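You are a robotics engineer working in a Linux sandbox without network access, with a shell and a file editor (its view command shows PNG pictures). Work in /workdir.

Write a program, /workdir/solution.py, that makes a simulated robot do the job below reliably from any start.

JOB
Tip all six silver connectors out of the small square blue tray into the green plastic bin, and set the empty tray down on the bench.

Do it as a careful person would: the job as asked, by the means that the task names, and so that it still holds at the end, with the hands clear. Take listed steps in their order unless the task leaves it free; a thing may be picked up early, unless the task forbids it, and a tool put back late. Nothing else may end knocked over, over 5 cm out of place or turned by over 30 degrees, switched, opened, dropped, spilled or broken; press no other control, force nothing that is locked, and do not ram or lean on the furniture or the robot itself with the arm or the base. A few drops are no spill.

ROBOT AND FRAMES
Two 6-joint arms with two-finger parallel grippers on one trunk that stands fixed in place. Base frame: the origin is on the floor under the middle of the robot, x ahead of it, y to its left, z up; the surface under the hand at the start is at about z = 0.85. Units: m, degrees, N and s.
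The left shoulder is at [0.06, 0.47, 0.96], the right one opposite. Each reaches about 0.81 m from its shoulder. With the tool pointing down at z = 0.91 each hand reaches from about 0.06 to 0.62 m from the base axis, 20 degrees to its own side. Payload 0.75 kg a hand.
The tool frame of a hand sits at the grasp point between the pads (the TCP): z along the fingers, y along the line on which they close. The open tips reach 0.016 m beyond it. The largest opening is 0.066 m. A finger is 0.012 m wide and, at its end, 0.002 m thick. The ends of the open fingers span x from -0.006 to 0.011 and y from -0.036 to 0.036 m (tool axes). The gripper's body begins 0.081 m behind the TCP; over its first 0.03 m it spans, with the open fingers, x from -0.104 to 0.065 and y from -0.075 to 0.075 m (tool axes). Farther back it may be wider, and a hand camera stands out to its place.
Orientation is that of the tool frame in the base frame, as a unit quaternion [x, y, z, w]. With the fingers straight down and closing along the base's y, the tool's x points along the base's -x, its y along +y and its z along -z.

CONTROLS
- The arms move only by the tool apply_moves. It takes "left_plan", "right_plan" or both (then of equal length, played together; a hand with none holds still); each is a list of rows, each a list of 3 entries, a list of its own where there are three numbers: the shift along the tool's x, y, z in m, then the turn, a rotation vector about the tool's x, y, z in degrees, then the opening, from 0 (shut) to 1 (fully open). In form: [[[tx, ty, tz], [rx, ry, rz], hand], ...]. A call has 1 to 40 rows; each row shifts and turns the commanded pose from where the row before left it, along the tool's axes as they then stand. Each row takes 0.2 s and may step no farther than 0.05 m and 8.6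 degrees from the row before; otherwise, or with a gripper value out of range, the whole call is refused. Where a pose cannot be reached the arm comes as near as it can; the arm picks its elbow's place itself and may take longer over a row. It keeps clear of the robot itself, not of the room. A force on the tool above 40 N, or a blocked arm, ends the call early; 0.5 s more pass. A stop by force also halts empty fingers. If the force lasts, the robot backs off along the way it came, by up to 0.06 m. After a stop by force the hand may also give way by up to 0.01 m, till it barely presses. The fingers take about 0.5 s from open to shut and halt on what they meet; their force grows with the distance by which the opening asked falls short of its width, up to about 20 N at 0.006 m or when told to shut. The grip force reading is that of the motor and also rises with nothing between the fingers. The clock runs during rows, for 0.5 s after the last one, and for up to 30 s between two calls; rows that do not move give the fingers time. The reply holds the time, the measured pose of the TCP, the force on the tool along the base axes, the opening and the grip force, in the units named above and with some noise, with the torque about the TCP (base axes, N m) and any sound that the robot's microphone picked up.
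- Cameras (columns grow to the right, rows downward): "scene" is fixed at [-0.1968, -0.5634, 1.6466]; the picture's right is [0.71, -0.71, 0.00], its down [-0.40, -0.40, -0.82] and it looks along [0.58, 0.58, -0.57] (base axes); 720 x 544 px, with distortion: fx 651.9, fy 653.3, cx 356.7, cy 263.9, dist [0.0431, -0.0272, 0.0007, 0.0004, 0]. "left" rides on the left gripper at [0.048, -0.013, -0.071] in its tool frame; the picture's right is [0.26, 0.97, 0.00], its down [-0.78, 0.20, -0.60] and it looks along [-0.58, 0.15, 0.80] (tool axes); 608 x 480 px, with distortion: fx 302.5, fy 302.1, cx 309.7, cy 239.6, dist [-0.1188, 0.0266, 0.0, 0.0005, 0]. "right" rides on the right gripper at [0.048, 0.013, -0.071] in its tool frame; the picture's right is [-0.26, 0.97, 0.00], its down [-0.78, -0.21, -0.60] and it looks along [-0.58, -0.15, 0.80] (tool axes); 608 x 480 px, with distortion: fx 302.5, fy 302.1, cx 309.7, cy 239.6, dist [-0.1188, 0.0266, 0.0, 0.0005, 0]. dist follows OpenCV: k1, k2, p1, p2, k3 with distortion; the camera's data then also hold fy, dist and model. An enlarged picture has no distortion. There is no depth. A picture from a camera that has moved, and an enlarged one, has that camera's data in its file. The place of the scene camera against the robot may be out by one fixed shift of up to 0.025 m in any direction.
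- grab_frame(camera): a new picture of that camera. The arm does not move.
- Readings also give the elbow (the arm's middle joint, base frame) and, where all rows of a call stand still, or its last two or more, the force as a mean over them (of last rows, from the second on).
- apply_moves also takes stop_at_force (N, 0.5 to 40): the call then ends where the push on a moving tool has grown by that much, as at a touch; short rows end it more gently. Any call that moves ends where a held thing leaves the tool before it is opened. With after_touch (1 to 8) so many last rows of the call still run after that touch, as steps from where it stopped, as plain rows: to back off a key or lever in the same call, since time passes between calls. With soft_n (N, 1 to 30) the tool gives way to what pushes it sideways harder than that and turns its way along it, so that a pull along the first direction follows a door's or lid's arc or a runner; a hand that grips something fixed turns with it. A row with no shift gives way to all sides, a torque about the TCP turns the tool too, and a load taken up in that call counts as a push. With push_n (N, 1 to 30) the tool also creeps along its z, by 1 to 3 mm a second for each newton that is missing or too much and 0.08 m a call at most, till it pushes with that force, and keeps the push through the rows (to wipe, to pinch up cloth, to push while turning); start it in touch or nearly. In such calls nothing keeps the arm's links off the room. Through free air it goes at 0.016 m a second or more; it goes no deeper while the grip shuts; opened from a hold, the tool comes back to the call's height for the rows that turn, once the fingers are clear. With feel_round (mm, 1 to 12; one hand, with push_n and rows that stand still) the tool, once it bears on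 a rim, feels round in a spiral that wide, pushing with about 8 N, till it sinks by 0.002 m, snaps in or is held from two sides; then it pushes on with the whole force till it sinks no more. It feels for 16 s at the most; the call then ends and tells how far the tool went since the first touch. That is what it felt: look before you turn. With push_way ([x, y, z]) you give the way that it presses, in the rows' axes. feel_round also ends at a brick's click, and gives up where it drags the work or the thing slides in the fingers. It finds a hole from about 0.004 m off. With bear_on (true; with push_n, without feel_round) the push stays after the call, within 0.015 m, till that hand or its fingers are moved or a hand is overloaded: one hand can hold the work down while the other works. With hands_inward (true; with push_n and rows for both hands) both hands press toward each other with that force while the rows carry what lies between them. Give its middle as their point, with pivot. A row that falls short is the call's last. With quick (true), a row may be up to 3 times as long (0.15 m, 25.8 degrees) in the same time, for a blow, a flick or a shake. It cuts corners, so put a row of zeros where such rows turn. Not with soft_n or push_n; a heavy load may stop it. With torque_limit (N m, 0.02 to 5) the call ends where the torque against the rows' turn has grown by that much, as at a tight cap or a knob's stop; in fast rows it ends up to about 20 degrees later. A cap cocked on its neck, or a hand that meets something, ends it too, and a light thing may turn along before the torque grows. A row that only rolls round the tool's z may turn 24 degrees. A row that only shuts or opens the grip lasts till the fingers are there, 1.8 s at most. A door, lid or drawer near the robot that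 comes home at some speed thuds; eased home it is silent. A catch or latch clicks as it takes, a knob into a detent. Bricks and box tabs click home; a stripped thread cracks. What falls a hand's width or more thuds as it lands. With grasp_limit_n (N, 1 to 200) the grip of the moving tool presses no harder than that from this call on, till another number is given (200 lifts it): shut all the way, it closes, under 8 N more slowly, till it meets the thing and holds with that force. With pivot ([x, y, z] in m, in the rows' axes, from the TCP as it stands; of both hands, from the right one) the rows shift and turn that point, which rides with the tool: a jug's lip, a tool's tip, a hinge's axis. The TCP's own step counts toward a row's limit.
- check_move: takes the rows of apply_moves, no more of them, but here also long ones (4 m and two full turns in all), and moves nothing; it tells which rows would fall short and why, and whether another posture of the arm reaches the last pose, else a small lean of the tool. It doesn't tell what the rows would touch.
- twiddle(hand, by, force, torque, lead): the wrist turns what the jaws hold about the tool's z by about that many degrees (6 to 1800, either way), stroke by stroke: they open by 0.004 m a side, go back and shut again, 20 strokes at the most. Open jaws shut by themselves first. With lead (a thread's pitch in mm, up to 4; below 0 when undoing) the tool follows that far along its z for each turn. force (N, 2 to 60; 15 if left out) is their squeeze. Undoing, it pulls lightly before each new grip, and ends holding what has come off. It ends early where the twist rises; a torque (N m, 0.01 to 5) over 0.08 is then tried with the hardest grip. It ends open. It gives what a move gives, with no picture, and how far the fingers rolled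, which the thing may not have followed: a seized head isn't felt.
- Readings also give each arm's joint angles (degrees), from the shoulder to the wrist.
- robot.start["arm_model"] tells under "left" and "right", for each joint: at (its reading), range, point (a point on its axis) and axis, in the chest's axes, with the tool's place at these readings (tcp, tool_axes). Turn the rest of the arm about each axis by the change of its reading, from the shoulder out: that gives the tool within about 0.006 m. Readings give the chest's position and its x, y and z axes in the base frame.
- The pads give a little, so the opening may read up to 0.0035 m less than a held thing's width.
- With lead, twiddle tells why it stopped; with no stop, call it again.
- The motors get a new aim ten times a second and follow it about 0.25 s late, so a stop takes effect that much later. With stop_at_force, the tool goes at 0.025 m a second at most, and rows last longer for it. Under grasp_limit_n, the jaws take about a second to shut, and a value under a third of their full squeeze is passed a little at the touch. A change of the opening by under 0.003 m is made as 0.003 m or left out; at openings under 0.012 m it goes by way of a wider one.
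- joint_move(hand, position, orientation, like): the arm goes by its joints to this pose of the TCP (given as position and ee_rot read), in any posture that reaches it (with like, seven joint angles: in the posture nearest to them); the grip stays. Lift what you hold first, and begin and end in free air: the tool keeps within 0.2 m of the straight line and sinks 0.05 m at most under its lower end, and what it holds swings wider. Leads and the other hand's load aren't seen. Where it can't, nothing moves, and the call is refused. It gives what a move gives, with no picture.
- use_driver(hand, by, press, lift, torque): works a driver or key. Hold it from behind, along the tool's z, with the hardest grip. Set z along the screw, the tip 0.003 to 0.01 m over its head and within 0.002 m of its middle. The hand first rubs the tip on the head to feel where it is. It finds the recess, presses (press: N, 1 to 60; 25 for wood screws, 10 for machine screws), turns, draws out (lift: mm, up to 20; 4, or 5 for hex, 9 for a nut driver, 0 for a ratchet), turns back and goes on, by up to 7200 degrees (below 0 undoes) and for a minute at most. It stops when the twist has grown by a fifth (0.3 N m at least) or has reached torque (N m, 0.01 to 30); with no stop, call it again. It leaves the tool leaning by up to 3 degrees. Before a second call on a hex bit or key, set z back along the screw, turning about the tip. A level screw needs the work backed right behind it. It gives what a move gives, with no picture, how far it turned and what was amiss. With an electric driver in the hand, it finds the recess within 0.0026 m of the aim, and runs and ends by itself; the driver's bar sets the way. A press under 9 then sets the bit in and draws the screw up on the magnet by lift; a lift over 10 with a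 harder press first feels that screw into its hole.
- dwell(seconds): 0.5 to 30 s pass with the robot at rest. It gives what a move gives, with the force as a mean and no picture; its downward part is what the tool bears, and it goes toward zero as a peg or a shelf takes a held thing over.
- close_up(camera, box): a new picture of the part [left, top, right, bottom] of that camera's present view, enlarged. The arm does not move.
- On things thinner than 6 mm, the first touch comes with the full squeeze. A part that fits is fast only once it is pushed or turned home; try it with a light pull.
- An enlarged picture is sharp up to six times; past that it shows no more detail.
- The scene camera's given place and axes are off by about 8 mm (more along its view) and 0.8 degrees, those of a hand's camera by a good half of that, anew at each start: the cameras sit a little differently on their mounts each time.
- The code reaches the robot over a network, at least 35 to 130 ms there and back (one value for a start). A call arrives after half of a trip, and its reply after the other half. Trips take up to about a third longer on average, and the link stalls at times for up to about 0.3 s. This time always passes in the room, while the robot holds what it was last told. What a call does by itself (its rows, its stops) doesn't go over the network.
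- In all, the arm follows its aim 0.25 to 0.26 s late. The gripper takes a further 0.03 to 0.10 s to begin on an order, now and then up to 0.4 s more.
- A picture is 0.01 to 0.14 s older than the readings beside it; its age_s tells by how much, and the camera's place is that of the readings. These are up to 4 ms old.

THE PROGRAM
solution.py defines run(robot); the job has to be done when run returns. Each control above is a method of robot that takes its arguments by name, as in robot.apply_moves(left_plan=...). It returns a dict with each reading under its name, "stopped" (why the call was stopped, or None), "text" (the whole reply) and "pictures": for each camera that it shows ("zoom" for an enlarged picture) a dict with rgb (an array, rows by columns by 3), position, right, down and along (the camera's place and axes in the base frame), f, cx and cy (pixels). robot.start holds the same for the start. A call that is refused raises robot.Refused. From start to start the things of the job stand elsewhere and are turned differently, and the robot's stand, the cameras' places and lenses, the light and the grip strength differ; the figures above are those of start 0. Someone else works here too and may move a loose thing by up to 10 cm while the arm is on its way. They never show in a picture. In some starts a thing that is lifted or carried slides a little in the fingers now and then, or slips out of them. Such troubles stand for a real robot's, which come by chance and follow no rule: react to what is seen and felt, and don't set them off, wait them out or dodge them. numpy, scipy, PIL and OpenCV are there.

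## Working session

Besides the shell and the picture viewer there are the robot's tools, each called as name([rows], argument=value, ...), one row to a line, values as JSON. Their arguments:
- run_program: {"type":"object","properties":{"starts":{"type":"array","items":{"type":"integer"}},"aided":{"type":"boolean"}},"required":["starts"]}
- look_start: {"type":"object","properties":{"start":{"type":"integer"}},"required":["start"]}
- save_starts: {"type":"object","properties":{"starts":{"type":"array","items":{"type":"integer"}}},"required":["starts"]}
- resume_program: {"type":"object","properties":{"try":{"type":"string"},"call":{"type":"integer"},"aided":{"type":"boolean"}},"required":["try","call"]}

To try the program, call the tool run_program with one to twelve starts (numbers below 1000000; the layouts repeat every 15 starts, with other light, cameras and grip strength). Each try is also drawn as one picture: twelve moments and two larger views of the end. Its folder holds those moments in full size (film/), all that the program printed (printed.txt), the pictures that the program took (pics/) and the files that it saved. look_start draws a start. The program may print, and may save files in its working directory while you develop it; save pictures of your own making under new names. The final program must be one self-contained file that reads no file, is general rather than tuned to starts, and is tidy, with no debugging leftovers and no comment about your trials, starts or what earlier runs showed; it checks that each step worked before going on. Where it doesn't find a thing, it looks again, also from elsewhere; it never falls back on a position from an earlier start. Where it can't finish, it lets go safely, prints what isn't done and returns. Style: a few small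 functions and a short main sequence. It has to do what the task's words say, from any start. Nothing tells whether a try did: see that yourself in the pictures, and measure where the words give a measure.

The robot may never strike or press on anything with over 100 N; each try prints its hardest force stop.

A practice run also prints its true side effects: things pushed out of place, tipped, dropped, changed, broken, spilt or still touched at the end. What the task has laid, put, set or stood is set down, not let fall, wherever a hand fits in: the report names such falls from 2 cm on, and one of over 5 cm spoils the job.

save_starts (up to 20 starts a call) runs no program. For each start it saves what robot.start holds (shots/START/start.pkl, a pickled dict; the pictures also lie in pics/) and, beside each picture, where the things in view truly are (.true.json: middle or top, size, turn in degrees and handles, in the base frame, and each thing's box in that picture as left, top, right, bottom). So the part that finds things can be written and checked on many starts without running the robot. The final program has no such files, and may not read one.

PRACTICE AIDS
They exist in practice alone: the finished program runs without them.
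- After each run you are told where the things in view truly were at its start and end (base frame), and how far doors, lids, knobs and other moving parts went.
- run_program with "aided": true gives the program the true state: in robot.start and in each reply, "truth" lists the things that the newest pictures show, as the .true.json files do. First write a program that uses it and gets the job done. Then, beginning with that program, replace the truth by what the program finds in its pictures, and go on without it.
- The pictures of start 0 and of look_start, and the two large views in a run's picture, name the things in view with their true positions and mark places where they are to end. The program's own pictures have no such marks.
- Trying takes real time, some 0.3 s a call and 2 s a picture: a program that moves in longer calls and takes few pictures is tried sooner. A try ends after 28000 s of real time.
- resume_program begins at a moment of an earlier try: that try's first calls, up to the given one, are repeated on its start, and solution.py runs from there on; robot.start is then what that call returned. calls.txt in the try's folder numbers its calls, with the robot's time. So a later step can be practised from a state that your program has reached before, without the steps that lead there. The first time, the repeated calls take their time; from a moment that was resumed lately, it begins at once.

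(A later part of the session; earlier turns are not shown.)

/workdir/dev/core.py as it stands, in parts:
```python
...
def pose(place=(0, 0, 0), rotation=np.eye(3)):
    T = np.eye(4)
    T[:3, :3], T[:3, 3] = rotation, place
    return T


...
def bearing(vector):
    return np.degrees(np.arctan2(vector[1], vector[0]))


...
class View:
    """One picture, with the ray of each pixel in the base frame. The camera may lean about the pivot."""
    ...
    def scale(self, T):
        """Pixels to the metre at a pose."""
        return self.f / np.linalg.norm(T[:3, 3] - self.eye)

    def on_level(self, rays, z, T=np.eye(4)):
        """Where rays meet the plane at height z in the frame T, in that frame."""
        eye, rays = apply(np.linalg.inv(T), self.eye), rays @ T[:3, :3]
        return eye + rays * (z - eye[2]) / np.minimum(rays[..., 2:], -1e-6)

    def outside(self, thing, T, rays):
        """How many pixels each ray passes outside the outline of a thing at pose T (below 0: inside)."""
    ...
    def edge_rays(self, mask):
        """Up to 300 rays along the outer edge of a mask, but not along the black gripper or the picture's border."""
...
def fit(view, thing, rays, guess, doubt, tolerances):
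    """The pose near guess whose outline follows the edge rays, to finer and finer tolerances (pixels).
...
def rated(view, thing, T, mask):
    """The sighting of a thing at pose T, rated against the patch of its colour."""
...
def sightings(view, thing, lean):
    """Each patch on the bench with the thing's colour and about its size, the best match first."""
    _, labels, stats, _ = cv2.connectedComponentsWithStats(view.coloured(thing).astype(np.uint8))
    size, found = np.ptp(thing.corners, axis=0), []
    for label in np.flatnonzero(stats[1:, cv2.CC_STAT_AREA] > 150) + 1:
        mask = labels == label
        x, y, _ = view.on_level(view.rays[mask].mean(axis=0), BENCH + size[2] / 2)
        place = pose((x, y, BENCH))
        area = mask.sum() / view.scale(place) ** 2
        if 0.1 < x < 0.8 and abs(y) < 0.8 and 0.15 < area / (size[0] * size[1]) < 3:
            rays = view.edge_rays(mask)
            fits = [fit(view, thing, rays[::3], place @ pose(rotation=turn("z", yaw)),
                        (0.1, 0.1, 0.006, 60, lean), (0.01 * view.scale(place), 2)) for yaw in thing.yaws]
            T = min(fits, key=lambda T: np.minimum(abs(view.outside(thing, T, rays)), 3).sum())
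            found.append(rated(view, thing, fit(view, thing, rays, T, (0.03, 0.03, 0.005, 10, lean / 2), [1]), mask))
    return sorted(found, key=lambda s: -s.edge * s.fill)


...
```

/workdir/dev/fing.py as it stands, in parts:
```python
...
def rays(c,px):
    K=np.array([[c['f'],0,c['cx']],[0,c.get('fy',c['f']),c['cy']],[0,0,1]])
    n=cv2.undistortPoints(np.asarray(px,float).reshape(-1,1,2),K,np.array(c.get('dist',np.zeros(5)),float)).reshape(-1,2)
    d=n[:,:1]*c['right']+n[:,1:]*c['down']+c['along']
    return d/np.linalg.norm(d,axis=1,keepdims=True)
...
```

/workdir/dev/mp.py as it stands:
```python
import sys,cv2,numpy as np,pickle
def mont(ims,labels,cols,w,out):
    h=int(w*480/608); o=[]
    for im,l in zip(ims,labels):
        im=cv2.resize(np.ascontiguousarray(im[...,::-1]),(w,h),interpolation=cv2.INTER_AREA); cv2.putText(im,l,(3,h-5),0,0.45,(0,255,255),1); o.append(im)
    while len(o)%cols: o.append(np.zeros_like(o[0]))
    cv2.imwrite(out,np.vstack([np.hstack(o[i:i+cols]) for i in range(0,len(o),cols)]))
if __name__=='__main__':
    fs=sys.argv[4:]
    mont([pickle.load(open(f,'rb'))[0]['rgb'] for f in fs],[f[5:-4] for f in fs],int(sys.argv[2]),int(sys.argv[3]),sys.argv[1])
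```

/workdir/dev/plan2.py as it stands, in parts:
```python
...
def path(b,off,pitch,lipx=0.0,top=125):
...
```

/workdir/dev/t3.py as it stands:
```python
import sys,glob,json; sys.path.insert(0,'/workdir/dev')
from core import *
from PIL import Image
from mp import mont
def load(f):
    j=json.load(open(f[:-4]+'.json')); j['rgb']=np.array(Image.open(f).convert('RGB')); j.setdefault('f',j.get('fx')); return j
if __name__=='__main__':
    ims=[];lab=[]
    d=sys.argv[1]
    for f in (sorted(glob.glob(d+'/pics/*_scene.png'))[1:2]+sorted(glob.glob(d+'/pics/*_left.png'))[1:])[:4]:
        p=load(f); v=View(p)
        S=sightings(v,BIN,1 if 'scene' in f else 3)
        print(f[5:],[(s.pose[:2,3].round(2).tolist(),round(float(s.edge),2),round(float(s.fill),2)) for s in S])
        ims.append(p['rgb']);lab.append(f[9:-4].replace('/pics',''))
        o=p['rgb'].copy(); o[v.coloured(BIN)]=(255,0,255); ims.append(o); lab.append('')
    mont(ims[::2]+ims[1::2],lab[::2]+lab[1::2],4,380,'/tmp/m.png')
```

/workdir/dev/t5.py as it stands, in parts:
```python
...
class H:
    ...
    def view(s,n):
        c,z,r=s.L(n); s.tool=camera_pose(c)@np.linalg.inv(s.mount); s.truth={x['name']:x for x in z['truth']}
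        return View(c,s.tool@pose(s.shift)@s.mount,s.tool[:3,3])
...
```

View /tmp/m.png

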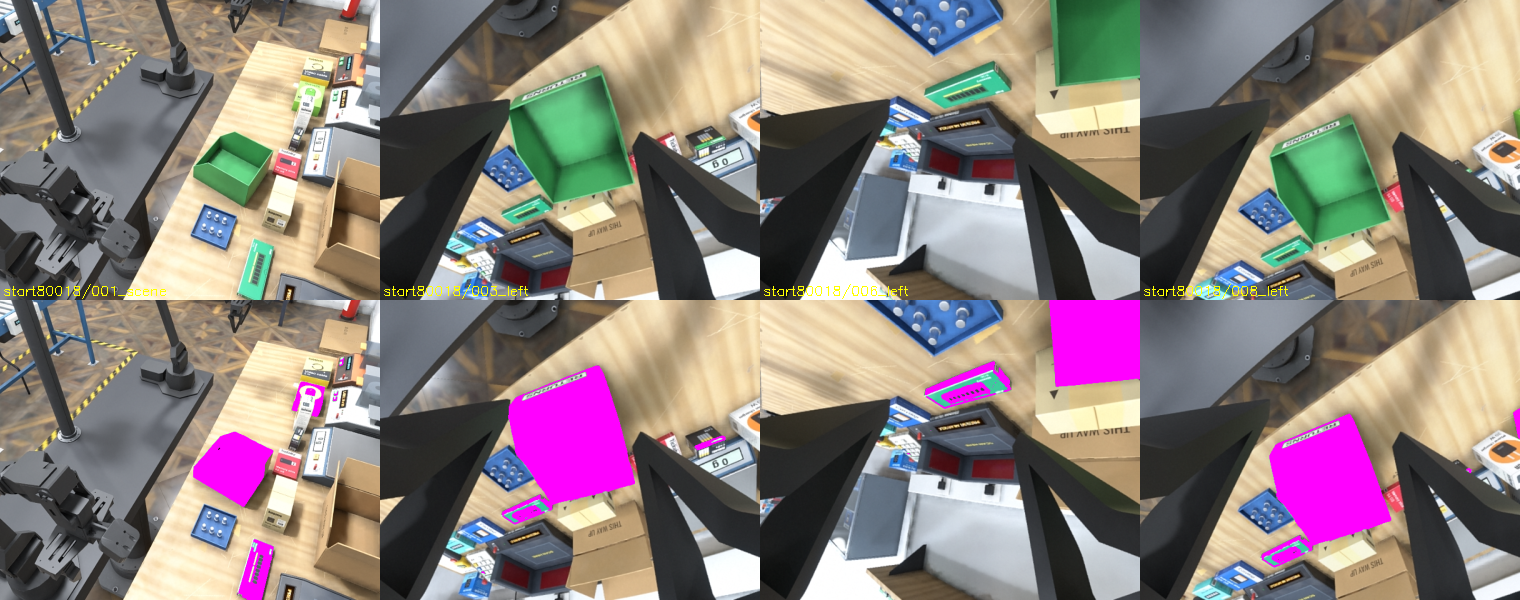

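```bash
cd /workdir && cp dev/core.py dev/core_031.py && python - <<'E'
s=open('dev/core.py').read()
old="""            found.append(rated(view, thing, fit(view, thing, rays, T, (0.03, 0.03, 0.005, 10, lean / 2), [1]), mask))
"""
new="""            mask &= view.outside(thing, T, view.rays) < 0.015 * view.scale(T)       # cut off look-alikes behind it
            T = fit(view, thing, view.edge_rays(mask), T, (0.03, 0.03, 0.005, 10, lean / 2), [1])
            found.append(rated(view, thing, T, mask))
"""
assert old in s
open('dev/core.py','w').write(s.replace(old,new))
E
cat > dev/sg1.py <<'E'
import sys,glob,re,pickle,importlib,json; sys.path.insert(0,'/workdir/dev')
import numpy as np
from t3 import load
from multiprocessing import Pool
M=importlib.import_module(sys.argv[1])
def job(a):
    f,cam=a
    p,t=pickle.load(open(f,'rb')) if f.endswith('pkl') else (load(f),None)
    thing,want,name=(M.BIN,M.is_bin,'returns bin') if cam=='left' else (M.TRAY,M.is_full_tray,'screws tray')
    v=M.View(p); tr=[x for x in t or [] if x['name']==name]
    c=v.on_level(v.rays[200,305],M.BENCH)
    return f[14:],cam,[(s.pose[:3,3],M.bearing(s.pose[:3,0]),s.edge,s.fill,want(s),np.linalg.norm(s.pose[:3,3]-c)) for s in M.sightings(v,thing,3)],tr
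if __name__=='__main__':
    A=[]
    for d in sorted(glob.glob('/workdir/runs/01[2-9]_*')+glob.glob('/workdir/runs/02[0-8]_*')):
        L=open(d+'/log.txt').read()
        for cam in ('left','right'):
            A+=[(f'{d}/p{int(n):03d}.pkl',cam) for n in re.findall(rf'^(\d+) PIC {cam} (?:find|locate)',L,re.M)[:1+2*(cam=='right')]]
    for d in sorted(glob.glob('/workdir/runs/029_*')+glob.glob('/workdir/runs/03*')):
        A+=[(sorted(glob.glob(d+f'/pics/*_{c}.png'))[1],c) for c in ('left','right') if len(glob.glob(d+f'/pics/*_{c}.png'))>1]
    pickle.dump(Pool(2).map(job,A),open(f'/tmp/sg_{sys.argv[1]}.pkl','wb'))
E
cat > dev/sg2.py <<'E'
import pickle,sys,numpy as np
for m in sys.argv[1:]:
    R=pickle.load(open(f'/tmp/sg_{m}.pkl','rb')); print(m,len(R))
    for cam in ('left','right'):
        good=[];bad=[];err=[]
        for f,c,S,tr in R:
            if c!=cam: continue
            for p,yaw,e,fi,w,d in S:
                if tr: true=np.linalg.norm(p[:2]-tr[0]['centre'][:2])<0.06
                else: true=(cam=='left' and fi>.8) or (cam=='right' and p[1]>-.3 and fi>.8)
                if true and d<.08:
                    good.append((round(float(e),2),round(float(fi),2),f))
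                    if tr: err.append((1000*np.linalg.norm(p[:2]-tr[0]['centre'][:2]),abs((yaw-tr[0]['yaw']+45)%90-45)))
                elif not true and w and e>.6: bad.append((f,p[:2].round(2),round(float(e),2),round(float(fi),2)))
        good.sort(); print(' ',cam,len(good),'lowest edge',good[:5]); print('   lowest fill',sorted(g[1] for g in good)[:6],'err',np.percentile(err,[50,95,100],axis=0).round(1).T.tolist(),'false',bad)
E
time python dev/sg1.py core_031; python dev/sg1.py core; python dev/sg2.py core_031 core
```

```text
core_031 424
  left 127 lowest edge [(0.68, 0.96, '031_start80018/pics/003_left.png'), (0.81, 0.97, '024_start83/p003.pkl'), (0.92, 0.98, '031_start4711/pics/003_left.png'), (0.92, 0.99, '013_start4/p003.pkl'), (0.92, 0.99, '017_start63/p003.pkl')]
   lowest fill [0.96, 0.96, 0.96, 0.97, 0.97, 0.97] err [[8.8, 15.8, 27.2], [1.8, 4.0, 6.5]] false [('014_start6/p003.pkl', array([0.52, 0.53]), 0.62, 0.76)]
  right 262 lowest edge [(0.78, 0.93, '023_start72/p038.pkl'), (0.89, 0.97, '022_start74/p033.pkl'), (0.92, 0.86, '019_start63/p045.pkl'), (0.94, 0.88, '013_start8/p042.pkl'), (0.94, 0.91, '017_start43/p037.pkl')]
   lowest fill [0.83, 0.83, 0.84, 0.85, 0.85, 0.85] err [[9.0, 19.1, 35.6], [1.2, 4.8, 5.9]] false [('013_start0/p008.pkl', array([ 0.55, -0.39]), 1.0, 0.9), ('014_start13/p008.pkl', array([ 0.85, -0.37]), 0.8, 0.89), ('017_start61/p034.pkl', array([ 0.52, -0.35]), 1.0, 0.9), ('017_start63/p008.pkl', array([ 0.54, -0.32]), 1.0, 0.85), ('019_start63/p008.pkl', array([ 0.54, -0.33]), 0.99, 0.83), ('019_start64/p008.pkl', array([ 0.7 , -0.55]), 0.82, 0.8), ('020_start64/p008.pkl', array([ 0.7 , -0.55]), 0.8, 0.79), ('020_start64/p027.pkl', array([ 0.7 , -0.57]), 0.77, 0.83), ('021_start66/p046.pkl', array([ 0.52, -0.44]), 1.0, 0.94), ('022_start72/p031.pkl',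 array([ 0.51, -0.41]), 1.0, 0.91), ('022_start72/p031.pkl', array([ 0.69, -0.24]), 0.81, 0.89), ('023_start72/p023.pkl', array([ 0.51, -0.41]), 1.0, 0.93), ('023_start72/p023.pkl', array([ 0.7 , -0.24]), 0.91, 0.95), ('023_start72/p038.pkl', array([ 0.65, -0.24]), 0.63, 0.89), ('024_start102/p008.pkl', array([ 0.52, -0.41]), 1.0, 0.92), ('024_start72/p025.pkl', array([ 0.51, -0.41]), 1.0, 0.9), ('024_start72/p027.pkl', array([ 0.79, -0.33]), 0.81, 0.91), ('024_start81/p034.pkl', array([ 0.52, -0.44]), 1.0, 0.88), ('024_start83/p008.pkl', array([ 0.81, -0.44]), 0.61, 0.85), ('024_start87/p010.pkl', array([ 0.52, -0.41]), 1.0, 0.93), ('026_start72/p025.pkl', array([ 0.51, -0.41]), 1.0, 0.93), ('027_start72/p023.pkl', array([ 0.51, -0.41]), 1.0, 0.94), ('027_start72/p023.pkl', array([ 0.71, -0.24]), 0.92, 0.95), ('027_start72/p049.pkl', array([ 0.52, -0.41]), 1.0, 0.87), ('027_start72/p049.pkl', array([ 0.65, -0.23]), 0.78, 0.86), ('028_start72/p025.pkl', array([ 0.51, -0.41]), 1.0, 0.92), ('028_start72/p025.pkl', array([ 0.69, -0.24]), 0.84, 0.9), ('029_start105/pics/009_right.png', array([ 0.54, -0.39]), 1.0, 0.79), ('030_start116/pics/008_right.png', array([ 0.76, -0.43]), 0.67, 0.81), ('030_start118/pics/008_right.png', array([ 0.55, -0.37]), 1.0, 0.87)]
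core 424
  left 127 lowest edge [(0.81, 0.97, '024_start83/p003.pkl'), (0.9, 0.96, '031_start80018/pics/003_left.png'), (0.92, 0.98, '031_start4711/pics/003_left.png'), (0.92, 0.99, '013_start4/p003.pkl'), (0.92, 0.99, '017_start63/p003.pkl')]
   lowest fill [0.96, 0.96, 0.96, 0.97, 0.97, 0.97] err [[8.8, 15.8, 27.2], [1.8, 4.0, 6.5]] false [('014_start6/p003.pkl', array([0.52, 0.53]), 0.62, 0.76)]
  right 262 lowest edge [(0.78, 0.93, '023_start72/p038.pkl'), (0.89, 0.97, '022_start74/p033.pkl'), (0.92, 0.86, '019_start63/p045.pkl'), (0.94, 0.88, '013_start8/p042.pkl'), (0.94, 0.91, '017_start43/p037.pkl')]
   lowest fill [0.83, 0.83, 0.84, 0.85, 0.85, 0.85] err [[9.0, 19.1, 35.6], [1.2, 4.8, 5.9]] false [('013_start0/p008.pkl', array([ 0.55, -0.39]), 1.0, 0.9), ('014_start13/p008.pkl', array([ 0.85, -0.37]), 0.79, 0.89), ('017_start61/p034.pkl', array([ 0.52, -0.35]), 1.0, 0.9), ('017_start63/p008.pkl', array([ 0.54, -0.32]), 1.0, 0.85), ('019_start63/p008.pkl', array([ 0.54, -0.33]), 0.99, 0.83), ('019_start64/p008.pkl', array([ 0.7 , -0.55]), 0.82, 0.8), ('020_start64/p008.pkl', array([ 0.7 , -0.55]), 0.81, 0.79), ('020_start64/p027.pkl', array([ 0.7 , -0.57]), 0.83, 0.83), ('021_start66/p046.pkl', array([ 0.52, -0.44]), 1.0, 0.94), ('022_start72/p031.pkl', array([ 0.51, -0.41]), 1.0, 0.91), ('022_start72/p031.pkl', array([ 0.69, -0.24]), 0.81, 0.89), ('023_start72/p023.pkl', array([ 0.51, -0.41]), 1.0, 0.93), ('023_start72/p023.pkl', array([ 0.7 , -0.24]), 0.91, 0.95), ('023_start72/p038.pkl', array([ 0.65, -0.24]), 0.71, 0.89), ('024_start102/p008.pkl', array([ 0.52, -0.41]), 1.0, 0.92), ('024_start72/p025.pkl', array([ 0.51, -0.41]), 1.0, 0.9), ('024_start72/p027.pkl', array([ 0.79, -0.33]), 0.81, 0.91), ('024_start81/p034.pkl', array([ 0.52, -0.44]), 1.0, 0.88),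 ('024_start83/p008.pkl', array([ 0.81, -0.44]), 0.61, 0.85), ('024_start87/p010.pkl', array([ 0.52, -0.41]), 1.0, 0.93), ('026_start72/p025.pkl', array([ 0.51, -0.41]), 1.0, 0.93), ('027_start72/p023.pkl', array([ 0.51, -0.41]), 1.0, 0.94), ('027_start72/p023.pkl', array([ 0.71, -0.24]), 0.92, 0.95), ('027_start72/p049.pkl', array([ 0.52, -0.41]), 1.0, 0.87), ('027_start72/p049.pkl', array([ 0.64, -0.23]), 0.86, 0.87), ('028_start72/p025.pkl', array([ 0.51, -0.41]), 1.0, 0.92), ('028_start72/p025.pkl', array([ 0.69, -0.24]), 0.84, 0.9), ('029_start105/pics/009_right.png', array([ 0.54, -0.39]), 1.0, 0.79), ('030_start116/pics/008_right.png', array([ 0.76, -0.43]), 0.67, 0.81), ('030_start118/pics/008_right.png', array([ 0.55, -0.37]), 1.0, 0.87)]
real	1m28.733s
user	2m37.301s
sys	0m4.282s
```

```bash
cd /workdir && awk 'length>120' dev/core.py; cp dev/core.py solution.py && python -c "import solution"
```

```text
(no output)
```

run_program(starts=[80018,200018,310013,420014,530005,640001,750012,860003])

```text
start 80018: the program ran to its end; ended at 67 s after 40 calls; force stops 0; side effects: none; picture: runs/032_start80018/film.png
truly, at the start (base frame, m): screws tray middle [0.45, -0.15, 0.858], turned -180.0 degrees; returns bin middle [0.436, 0.057, 0.905], turned -103.0 degrees; camera connector middle [0.475, -0.128, 0.867], turned -180.0 degrees; camera connector middle [0.45, -0.128, 0.867], turned -180.0 degrees; camera connector middle [0.425, -0.128, 0.867], turned -180.0 degrees; camera connector middle [0.475, -0.172, 0.867], turned -180.0 degrees; camera connector middle [0.45, -0.172, 0.867], turned -180.0 degrees; camera connector middle [0.425, -0.172, 0.867], turned -180.0 degrees; charger box middle [0.615, 0.395,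 0.91], turned -86.0 degrees; solid state drive box middle [0.607, -0.455, 0.861], turned 0.0 degrees; mouse box middle [0.62, 0.545, 0.875], turned 0.0 degrees
truly, at the end (base frame, m): screws tray middle [0.455, -0.15, 0.858], turned 180.0 degrees; returns bin middle [0.434, 0.057, 0.905], turned -103.0 degrees; camera connector middle [0.397, 0.14, 0.86], turned 89.0 degrees; camera connector middle [0.357, 0.066, 0.86], turned 39.0 degrees; camera connector middle [0.392, 0.007, 0.86], turned -120.0 degrees; camera connector middle [0.424, 0.081, 0.86], turned 40.0 degrees; camera connector middle [0.368, 0.135, 0.86], turned 1.0 degrees; camera connector middle [0.426, -0.014, 0.86], turned 56.0 degrees; charger box middle [0.615, 0.395, 0.91], turned -86.0 degrees; solid state drive box middle [0.607, -0.455, 0.861], turned 0.0 degrees; mouse box middle [0.62, 0.545, 0.875], turned 0.0 degrees
truly, parts that move: order carton first long flap turns from 0 (shut) to 105 (open) degrees: 100.6 at the start, 100.6 to 100.6 on the way, 100.6 at the end; parcel scale power switch turns from 0 (shut) to 50 (open) degrees: 50 at the start, 50 to 50 on the way, 50 at the end; order carton second end flap turns from 0 (shut) to 105 (open) degrees: 109.5 at the start, 109.5 to 109.5 on the way, 109.5 at the end; scan station power switch turns from 0 (shut) to 50 (open) degrees: 50 at the start, 50 to 50 on the way, 50 at the end; parcel scale tare key slides from 0 (shut) to 4 (open) mm: -0 at the start, -0 to -0 on the way, -0 at the end; order carton first end flap turns from 0 (shut) to 105 (open) degrees: 109.6 at the start, 109.6 to 109.6 on the way, 109.6 at the end
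Done

start 200018: the program ran to its end; ended at 125 s after 88 calls; force stops 0; side effects: none; picture: runs/032_start200018/film.png
truly, at the start (base frame, m): screws tray middle [0.45, -0.15, 0.858], turned -180.0 degrees; returns bin middle [0.436, 0.057, 0.905], turned -103.0 degrees; camera connector middle [0.475, -0.128, 0.867], turned -180.0 degrees; camera connector middle [0.45, -0.128, 0.867], turned -180.0 degrees; camera connector middle [0.425, -0.128, 0.867], turned -180.0 degrees; camera connector middle [0.475, -0.172, 0.867], turned -180.0 degrees; camera connector middle [0.45, -0.172, 0.867], turned -180.0 degrees; camera connector middle [0.425, -0.172, 0.867], turned -180.0 degrees; charger box middle [0.615, 0.395, 0.91], turned -86.0 degrees; solid state drive box middle [0.607, -0.455, 0.861], turned 0.0 degrees; mouse box middle [0.62, 0.545, 0.875], turned 0.0 degrees
truly, at the end (base frame, m): screws tray middle [0.483, -0.184, 0.858], turned 180.0 degrees; returns bin middle [0.436, 0.057, 0.905], turned -102.0 degrees; camera connector middle [0.521, 0.107, 0.86], turned -158.0 degrees; camera connector middle [0.478, -0.012, 0.86], turned -109.0 degrees; camera connector middle [0.406, 0.038, 0.86], turned 55.0 degrees; camera connector middle [0.405, 0.127, 0.86], turned 22.0 degrees; camera connector middle [0.386, 0.101, 0.86], turned 146.0 degrees; camera connector middle [0.425, 0.126, 0.86], turned 114.0 degrees; charger box middle [0.615, 0.395, 0.91], turned -86.0 degrees; mouse box middle [0.62, 0.545, 0.875], turned 0.0 degrees; solid state drive box middle [0.607, -0.455, 0.861], turned 0.0 degrees; battery box middle [0.615, 0.285, 0.877], turned -96.0 degrees
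truly, parts that move: parcel scale power switch turns from 0 (shut) to 50 (open) degrees: 50 at the start, 50 to 50 on the way, 50 at the end; order carton first long flap turns from 0 (shut) to 105 (open) degrees: 100.6 at the start, 100.6 to 100.6 on the way, 100.6 at the end; order carton second end flap turns from 0 (shut) to 105 (open) degrees: 109.5 at the start, 109.5 to 109.5 on the way, 109.5 at the end; scan station power switch turns from 0 (shut) to 50 (open) degrees: 50 at the start, 50 to 50 on the way, 50 at the end; parcel scale tare key slides from 0 (shut) to 4 (open) mm: -0 at the start, -0 to -0 on the way, -0 at the end; order carton first end flap turns from 0 (shut) to 105 (open) degrees: 109.6 at the start, 109.6 to 109.6 on the way, 109.6 at the end; stock terminal 1 key slides from 0 (shut) to 4 (open) mm: -0 at the start, -0 to -0 on the way, -0 at the end
Trying again: stopped in row 6 (right hand): the held thing left the tool; the commanded pose is now the measured one
Trying again: stopped in row 7 (right hand): the held thing left the tool; the commanded pose is now the measured one
Trying again: stopped in row 8 (right hand): the held thing left the tool; the commanded pose is now the measured one
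Done

start 310013: the program ran to its end; ended at 66 s after 40 calls; force stops 0; side effects: none; picture: runs/032_start310013/film.png
truly, at the start (base frame, m): screws tray middle [0.45, -0.15, 0.858], turned -180.0 degrees; returns bin middle [0.436, 0.057, 0.905], turned -103.0 degrees; camera connector middle [0.475, -0.128, 0.867], turned -180.0 degrees; camera connector middle [0.45, -0.128, 0.867], turned -180.0 degrees; camera connector middle [0.425, -0.128, 0.867], turned -180.0 degrees; camera connector middle [0.475, -0.172, 0.867], turned -180.0 degrees; camera connector middle [0.45, -0.172, 0.867], turned -180.0 degrees; camera connector middle [0.425, -0.172, 0.867], turned -180.0 degrees; charger box middle [0.615, 0.395, 0.91], turned -86.0 degrees; solid state drive box middle [0.607, -0.455, 0.861], turned 0.0 degrees; mouse box middle [0.62, 0.545, 0.875], turned 0.0 degrees
truly, at the end (base frame, m): screws tray middle [0.46, -0.149, 0.858], turned -179.0 degrees; returns bin middle [0.435, 0.057, 0.905], turned -103.0 degrees; camera connector middle [0.437, 0.087, 0.86], turned -106.0 degrees; camera connector middle [0.391, 0.07, 0.86], turned 90.0 degrees; camera connector middle [0.46, 0.065, 0.86], turned -91.0 degrees; camera connector middle [0.393, 0.123, 0.86], turned -108.0 degrees; camera connector middle [0.446, 0.019, 0.86], turned 145.0 degrees; camera connector middle [0.378, 0.101, 0.86], turned -97.0 degrees; charger box middle [0.615, 0.395, 0.91], turned -86.0 degrees; solid state drive box middle [0.607, -0.455, 0.861], turned 0.0 degrees; mouse box middle [0.62, 0.545, 0.875], turned 0.0 degrees
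truly, parts that move: order carton first long flap turns from 0 (shut) to 105 (open) degrees: 100.6 at the start, 100.6 to 100.6 on the way, 100.6 at the end; order carton second end flap turns from 0 (shut) to 105 (open) degrees: 109.5 at the start, 109.5 to 109.5 on the way, 109.5 at the end; parcel scale power switch turns from 0 (shut) to 50 (open) degrees: 50 at the start, 50 to 50 on the way, 50 at the end; scan station power switch turns from 0 (shut) to 50 (open) degrees: 50 at the start, 50 to 50 on the way, 50 at the end; parcel scale tare key slides from 0 (shut) to 4 (open) mm: -0 at the start, -0 to -0 on the way, -0 at the end; order carton first end flap turns from 0 (shut) to 105 (open) degrees: 109.6 at the start, 109.6 to 109.6 on the way, 109.6 at the end
Done

start 420014: the program ran to its end; ended at 65 s after 40 calls; force stops 0; side effects: none; picture: runs/032_start420014/film.png
truly, at the start (base frame, m): screws tray middle [0.45, -0.1, 0.858], turned -180.0 degrees; returns bin middle [0.429, 0.093, 0.905], turned 114.0 degrees; camera connector middle [0.475, -0.078, 0.867], turned -180.0 degrees; camera connector middle [0.45, -0.078, 0.867], turned -180.0 degrees; camera connector middle [0.425, -0.078, 0.867], turned -180.0 degrees; camera connector middle [0.475, -0.122, 0.867], turned -180.0 degrees; camera connector middle [0.45, -0.122, 0.867], turned -180.0 degrees; camera connector middle [0.425, -0.122, 0.867], turned -180.0 degrees; charger box middle [0.615, 0.445, 0.91], turned -86.0 degrees; solid state drive box middle [0.607, -0.405, 0.861], turned 0.0 degrees; hub box middle [0.615, -0.565, 0.865], turned -90.0 degrees; battery box middle [0.615, 0.335, 0.877], turned -96.0 degrees; mouse box middle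 [0.62, 0.595, 0.875], turned 0.0 degrees
truly, at the end (base frame, m): screws tray middle [0.454, -0.108, 0.858], turned -179.0 degrees; returns bin middle [0.428, 0.094, 0.905], turned 114.0 degrees; camera connector middle [0.441, 0.088, 0.86], turned -79.0 degrees; camera connector middle [0.475, 0.078, 0.86], turned -74.0 degrees; camera connector middle [0.513, 0.082, 0.86], turned -107.0 degrees; camera connector middle [0.428, 0.071, 0.86], turned -76.0 degrees; camera connector middle [0.402, 0.002, 0.86], turned -68.0 degrees; camera connector middle [0.481, 0.042, 0.86], turned 131.0 degrees; charger box middle [0.615, 0.445, 0.91], turned -86.0 degrees; solid state drive box middle [0.607, -0.405, 0.861], turned 0.0 degrees; hub box middle [0.615, -0.565, 0.865], turned -90.0 degrees; battery box middle [0.615, 0.335, 0.877], turned -96.0 degrees; mouse box middle [0.62, 0.595, 0.875], turned 0.0 degrees
truly, parts that move: order carton first long flap turns from 0 (shut) to 105 (open) degrees: 100.6 at the start, 100.6 to 100.6 on the way, 100.6 at the end; scan station power switch turns from 0 (shut) to 50 (open) degrees: 50 at the start, 50 to 50 on the way, 50 at the end; order carton second end flap turns from 0 (shut) to 105 (open) degrees: 109.5 at the start, 109.5 to 109.5 on the way, 109.5 at the end; parcel scale power switch turns from 0 (shut) to 50 (open) degrees: 50 at the start, 50 to 50 on the way, 50 at the end; order carton first end flap turns from 0 (shut) to 105 (open) degrees: 109.6 at the start, 109.6 to 109.6 on the way, 109.6 at the end; parcel scale tare key slides from 0 (shut) to 4 (open) mm: -0 at the start, -0 to -0 on the way, -0 at the end
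Done

start 530005: the program ran to its end; ended at 67 s after 40 calls; force stops 0; side effects: none; picture: runs/032_start530005/film.png
truly, at the start (base frame, m): screws tray middle [0.4, -0.15, 0.858], turned -180.0 degrees; returns bin middle [0.387, 0.109, 0.905], turned 90.0 degrees; camera connector middle [0.425, -0.128, 0.867], turned -180.0 degrees; camera connector middle [0.4, -0.128, 0.867], turned -180.0 degrees; camera connector middle [0.375, -0.128, 0.867], turned -180.0 degrees; camera connector middle [0.425, -0.172, 0.867], turned -180.0 degrees; camera connector middle [0.4, -0.172, 0.867], turned -180.0 degrees; camera connector middle [0.375, -0.172, 0.867], turned -180.0 degrees; charger box middle [0.565, 0.395, 0.91], turned -86.0 degrees; solid state drive box middle [0.557, -0.455, 0.861], turned 0.0 degrees; mouse box middle [0.57, 0.545, 0.875], turned 0.0 degrees; hub box middle [0.565, -0.615, 0.865], turned -90.0 degrees; battery box middle [0.565, 0.285, 0.877], turned -96.0 degrees; scan station power switch middle [0.643, -0.465, 0.892], turned to 50.0 degrees (shut 0.0, open 50.0)
truly, at the end (base frame, m): screws tray middle [0.404, -0.143, 0.858], turned -179.0 degrees; returns bin middle [0.387, 0.109, 0.905], turned 90.0 degrees; camera connector middle [0.326, 0.177, 0.86], turned -132.0 degrees; camera connector middle [0.399, 0.093, 0.86], turned -165.0 degrees; camera connector middle [0.306, 0.14, 0.86], turned -10.0 degrees; camera connector middle [0.372, 0.145, 0.867], turned 99.0 degrees; camera connector middle [0.418, 0.052, 0.86], turned 35.0 degrees; camera connector middle [0.436, 0.124, 0.86], turned 8.0 degrees; solid state drive box middle [0.557, -0.455, 0.861], turned 0.0 degrees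; mouse box middle [0.57, 0.545, 0.875], turned 0.0 degrees; hub box middle [0.565, -0.615, 0.865], turned -90.0 degrees; battery box middle [0.565, 0.285, 0.877], turned -96.0 degrees; scan station power switch middle [0.643, -0.465, 0.892], turned to 50.0 degrees (shut 0.0, open 50.0)
truly, parts that move: scan station power switch turns from 0 (shut) to 50 (open) degrees: 50 at the start, 50 to 50 on the way, 50 at the end; parcel scale power switch turns from 0 (shut) to 50 (open) degrees: 50 at the start, 50 to 50 on the way, 50 at the end; order carton first long flap turns from 0 (shut) to 105 (open) degrees: 100.6 at the start, 100.6 to 100.6 on the way, 100.6 at the end; order carton second end flap turns from 0 (shut) to 105 (open) degrees: 109.5 at the start, 109.5 to 109.5 on the way, 109.5 at the end; parcel scale tare key slides from 0 (shut) to 4 (open) mm: -0 at the start, -0 to -0 on the way, -0 at the end; order carton first end flap turns from 0 (shut) to 105 (open) degrees: 109.6 at the start, 109.6 to 109.6 on the way, 109.6 at the end
Done

start 640001: the program ran to its end; ended at 73 s after 44 calls; force stops 0; side effects: none; picture: runs/032_start640001/film.png
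truly, at the start (base frame, m): screws tray middle [0.4, -0.15, 0.858], turned -180.0 degrees; returns bin middle [0.395, 0.073, 0.905], turned 88.0 degrees; camera connector middle [0.425, -0.128, 0.867], turned -180.0 degrees; camera connector middle [0.4, -0.128, 0.867], turned -180.0 degrees; camera connector middle [0.375, -0.128, 0.867], turned -180.0 degrees; camera connector middle [0.425, -0.172, 0.867], turned -180.0 degrees; camera connector middle [0.4, -0.172, 0.867], turned -180.0 degrees; camera connector middle [0.375, -0.172, 0.867], turned -180.0 degrees; charger box middle [0.565, 0.395, 0.91], turned -86.0 degrees; solid state drive box middle [0.557, -0.455, 0.861], turned 0.0 degrees; mouse box middle [0.57, 0.545, 0.875], turned 0.0 degrees; hub box middle [0.565, -0.615, 0.865], turned -90.0 degrees; scan station power switch middle [0.643, -0.465, 0.892], turned to 50.0 degrees (shut 0.0, open 50.0)
truly, at the end (base frame, m): screws tray middle [0.402, -0.145, 0.858], turned 180.0 degrees; returns bin middle [0.395, 0.073, 0.905], turned 88.0 degrees; camera connector middle [0.394, 0.06, 0.86], turned 48.0 degrees; camera connector middle [0.457, 0.053, 0.86], turned -107.0 degrees; camera connector middle [0.41, 0.034, 0.86], turned -102.0 degrees; camera connector middle [0.463, 0.125, 0.86], turned 165.0 degrees; camera connector middle [0.403, 0.113, 0.86], turned -126.0 degrees; camera connector middle [0.353, 0.072, 0.86], turned -98.0 degrees; charger box middle [0.565, 0.395, 0.91], turned -86.0 degrees; solid state drive box middle [0.557, -0.455, 0.861], turned 0.0 degrees; hub box middle [0.565, -0.615, 0.865], turned -90.0 degrees; scan station power switch middle [0.643, -0.465, 0.892], turned to 50.0 degrees (shut 0.0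, open 50.0)
truly, parts that move: scan station power switch turns from 0 (shut) to 50 (open) degrees: 50 at the start, 50 to 50 on the way, 50 at the end; stock terminal 0 key slides from 0 (shut) to 4 (open) mm: -0 at the start, -0 to -0 on the way, -0 at the end; stock terminal 1 key slides from 0 (shut) to 4 (open) mm: -0 at the start, -0 to -0 on the way, -0 at the end; stock terminal 2 key slides from 0 (shut) to 4 (open) mm: -0 at the start, -0 to -0 on the way, -0 at the end; stock terminal 3 key slides from 0 (shut) to 4 (open) mm: -0 at the start, -0 to -0 on the way, -0 at the end; stock terminal 4 key slides from 0 (shut) to 4 (open) mm: -0 at the start, -0 to -0 on the way, -0 at the end; stock terminal 7 key slides from 0 (shut) to 4 (open) mm: -0 at the start, -0 to -0 on the way, -0 at the end; order carton first long flap turns from 0 (shut) to 105 (open) degrees: 100.6 at the start, 100.6 to 100.6 on the way, 100.6 at the end
Done

start 750012: the program ran to its end; ended at 71 s after 42 calls; force stops 0; side effects: none; picture: runs/032_start750012/film.png
truly, at the start (base frame, m): screws tray middle [0.35, -0.1, 0.858], turned -180.0 degrees; returns bin middle [0.289, 0.197, 0.905], turned 12.0 degrees; camera connector middle [0.375, -0.078, 0.867], turned -180.0 degrees; camera connector middle [0.35, -0.078, 0.867], turned -180.0 degrees; camera connector middle [0.325, -0.078, 0.867], turned -180.0 degrees; camera connector middle [0.375, -0.122, 0.867], turned -180.0 degrees; camera connector middle [0.35, -0.122, 0.867], turned -180.0 degrees; camera connector middle [0.325, -0.122, 0.867], turned -180.0 degrees; solid state drive box middle [0.507, -0.405, 0.861], turned 0.0 degrees; hub box middle [0.515, -0.565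, 0.865], turned -90.0 degrees; scan station power switch middle [0.593, -0.415, 0.892], turned to 50.0 degrees (shut 0.0, open 50.0); stock terminal 0 key middle [0.631, -0.559, 0.883], slid to -0.0 (shut 0.0, open 0.004); adapter box middle [0.515, 0.025, 0.899], turned 0.0 degrees; stock terminal 1 key middle [0.655, -0.53, 0.892], slid to -0.0 (shut 0.0, open 0.004)
truly, at the end (base frame, m): screws tray middle [0.353, -0.1, 0.858], turned -180.0 degrees; returns bin middle [0.288, 0.197, 0.905], turned 12.0 degrees; camera connector middle [0.327, 0.121, 0.86], turned 54.0 degrees; camera connector middle [0.358, 0.219, 0.867], turned 17.0 degrees; camera connector middle [0.293, 0.145, 0.86], turned -91.0 degrees; camera connector middle [0.284, 0.255, 0.86], turned -93.0 degrees; camera connector middle [0.229, 0.213, 0.86], turned 88.0 degrees; camera connector middle [0.239, 0.111, 0.86], turned 23.0 degrees; solid state drive box middle [0.507, -0.405, 0.861], turned 0.0 degrees; hub box middle [0.515, -0.565, 0.865], turned -90.0 degrees; scan station power switch middle [0.593, -0.415, 0.892], turned to 50.0 degrees (shut 0.0, open 50.0); stock terminal 0 key middle [0.631, -0.559, 0.883], slid to -0.0 (shut 0.0, open 0.004); stock terminal 1 key middle [0.655, -0.53, 0.892], slid to -0.0 (shut 0.0, open 0.004); adapter box middle [0.515, 0.025, 0.899], turned 0.0 degrees; packed stamp middle [0.485, -0.765, 0.883], turned -90.0 degrees; stock terminal 2 key middle [0.655, -0.559, 0.892], slid to -0.0 (shut 0.0, open 0.004)
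truly, parts that move: scan station power switch turns from 0 (shut) to 50 (open) degrees: 50 at the start, 50 to 50 on the way, 50 at the end; stock terminal 0 key slides from 0 (shut) to 4 (open) mm: -0 at the start, -0 to -0 on the way, -0 at the end; stock terminal 1 key slides from 0 (shut) to 4 (open) mm: -0 at the start, -0 to -0 on the way, -0 at the end; order carton first long flap turns from 0 (shut) to 105 (open) degrees: 100.6 at the start, 100.6 to 100.6 on the way, 100.6 at the end; order carton second end flap turns from 0 (shut) to 105 (open) degrees: 109.5 at the start, 109.5 to 109.5 on the way, 109.5 at the end; parcel scale power switch turns from 0 (shut) to 50 (open) degrees: 50 at the start, 50 to 50 on the way, 50 at the end; parcel scale tare key slides from 0 (shut) to 4 (open) mm: -0 at the start, -0 to -0 on the way, -0 at the end; order carton first end flap turns from 0 (shut) to 105 (open) degrees: 109.6 at the start, 109.6 to 109.6 on the way, 109.6 at the end
Done

start 860003: the program ran to its end; ended at 67 s after 40 calls; force stops 0; side effects: none; picture: runs/032_start860003/film.png
truly, at the start (base frame, m): screws tray middle [0.45, -0.15, 0.858], turned -180.0 degrees; returns bin middle [0.436, 0.057, 0.905], turned -103.0 degrees; camera connector middle [0.475, -0.128, 0.867], turned -180.0 degrees; camera connector middle [0.45, -0.128, 0.867], turned -180.0 degrees; camera connector middle [0.425, -0.128, 0.867], turned -180.0 degrees; camera connector middle [0.475, -0.172, 0.867], turned -180.0 degrees; camera connector middle [0.45, -0.172, 0.867], turned -180.0 degrees; camera connector middle [0.425, -0.172, 0.867], turned -180.0 degrees; charger box middle [0.615, 0.395, 0.91], turned -86.0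 degrees; solid state drive box middle [0.607, -0.455, 0.861], turned 0.0 degrees; mouse box middle [0.62, 0.545, 0.875], turned 0.0 degrees
truly, at the end (base frame, m): screws tray middle [0.454, -0.151, 0.858], turned 180.0 degrees; returns bin middle [0.435, 0.057, 0.905], turned -102.0 degrees; camera connector middle [0.503, 0.069, 0.86], turned -25.0 degrees; camera connector middle [0.444, 0.091, 0.86], turned -148.0 degrees; camera connector middle [0.401, 0.032, 0.86], turned 109.0 degrees; camera connector middle [0.395, 0.108, 0.86], turned 63.0 degrees; camera connector middle [0.378, 0.094, 0.867], turned -131.0 degrees; camera connector middle [0.517, 0.05, 0.86], turned 57.0 degrees; charger box middle [0.615, 0.395, 0.91], turned -86.0 degrees; solid state drive box middle [0.607, -0.455, 0.861], turned 0.0 degrees; mouse box middle [0.62, 0.545, 0.875], turned 0.0 degrees
truly, parts that move: order carton first long flap turns from 0 (shut) to 105 (open) degrees: 100.6 at the start, 100.6 to 100.6 on the way, 100.6 at the end; order carton second end flap turns from 0 (shut) to 105 (open) degrees: 109.5 at the start, 109.5 to 109.5 on the way, 109.5 at the end; scan station power switch turns from 0 (shut) to 50 (open) degrees: 50 at the start, 50 to 50 on the way, 50 at the end; parcel scale tare key slides from 0 (shut) to 4 (open) mm: -0 at the start, -0 to -0 on the way, -0 at the end; order carton first end flap turns from 0 (shut) to 105 (open) degrees: 109.6 at the start, 109.6 to 109.6 on the way, 109.6 at the end; parcel scale power switch turns from 0 (shut) to 50 (open) degrees: 50 at the start, 50 to 50 on the way, 50 at the end
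Done
```

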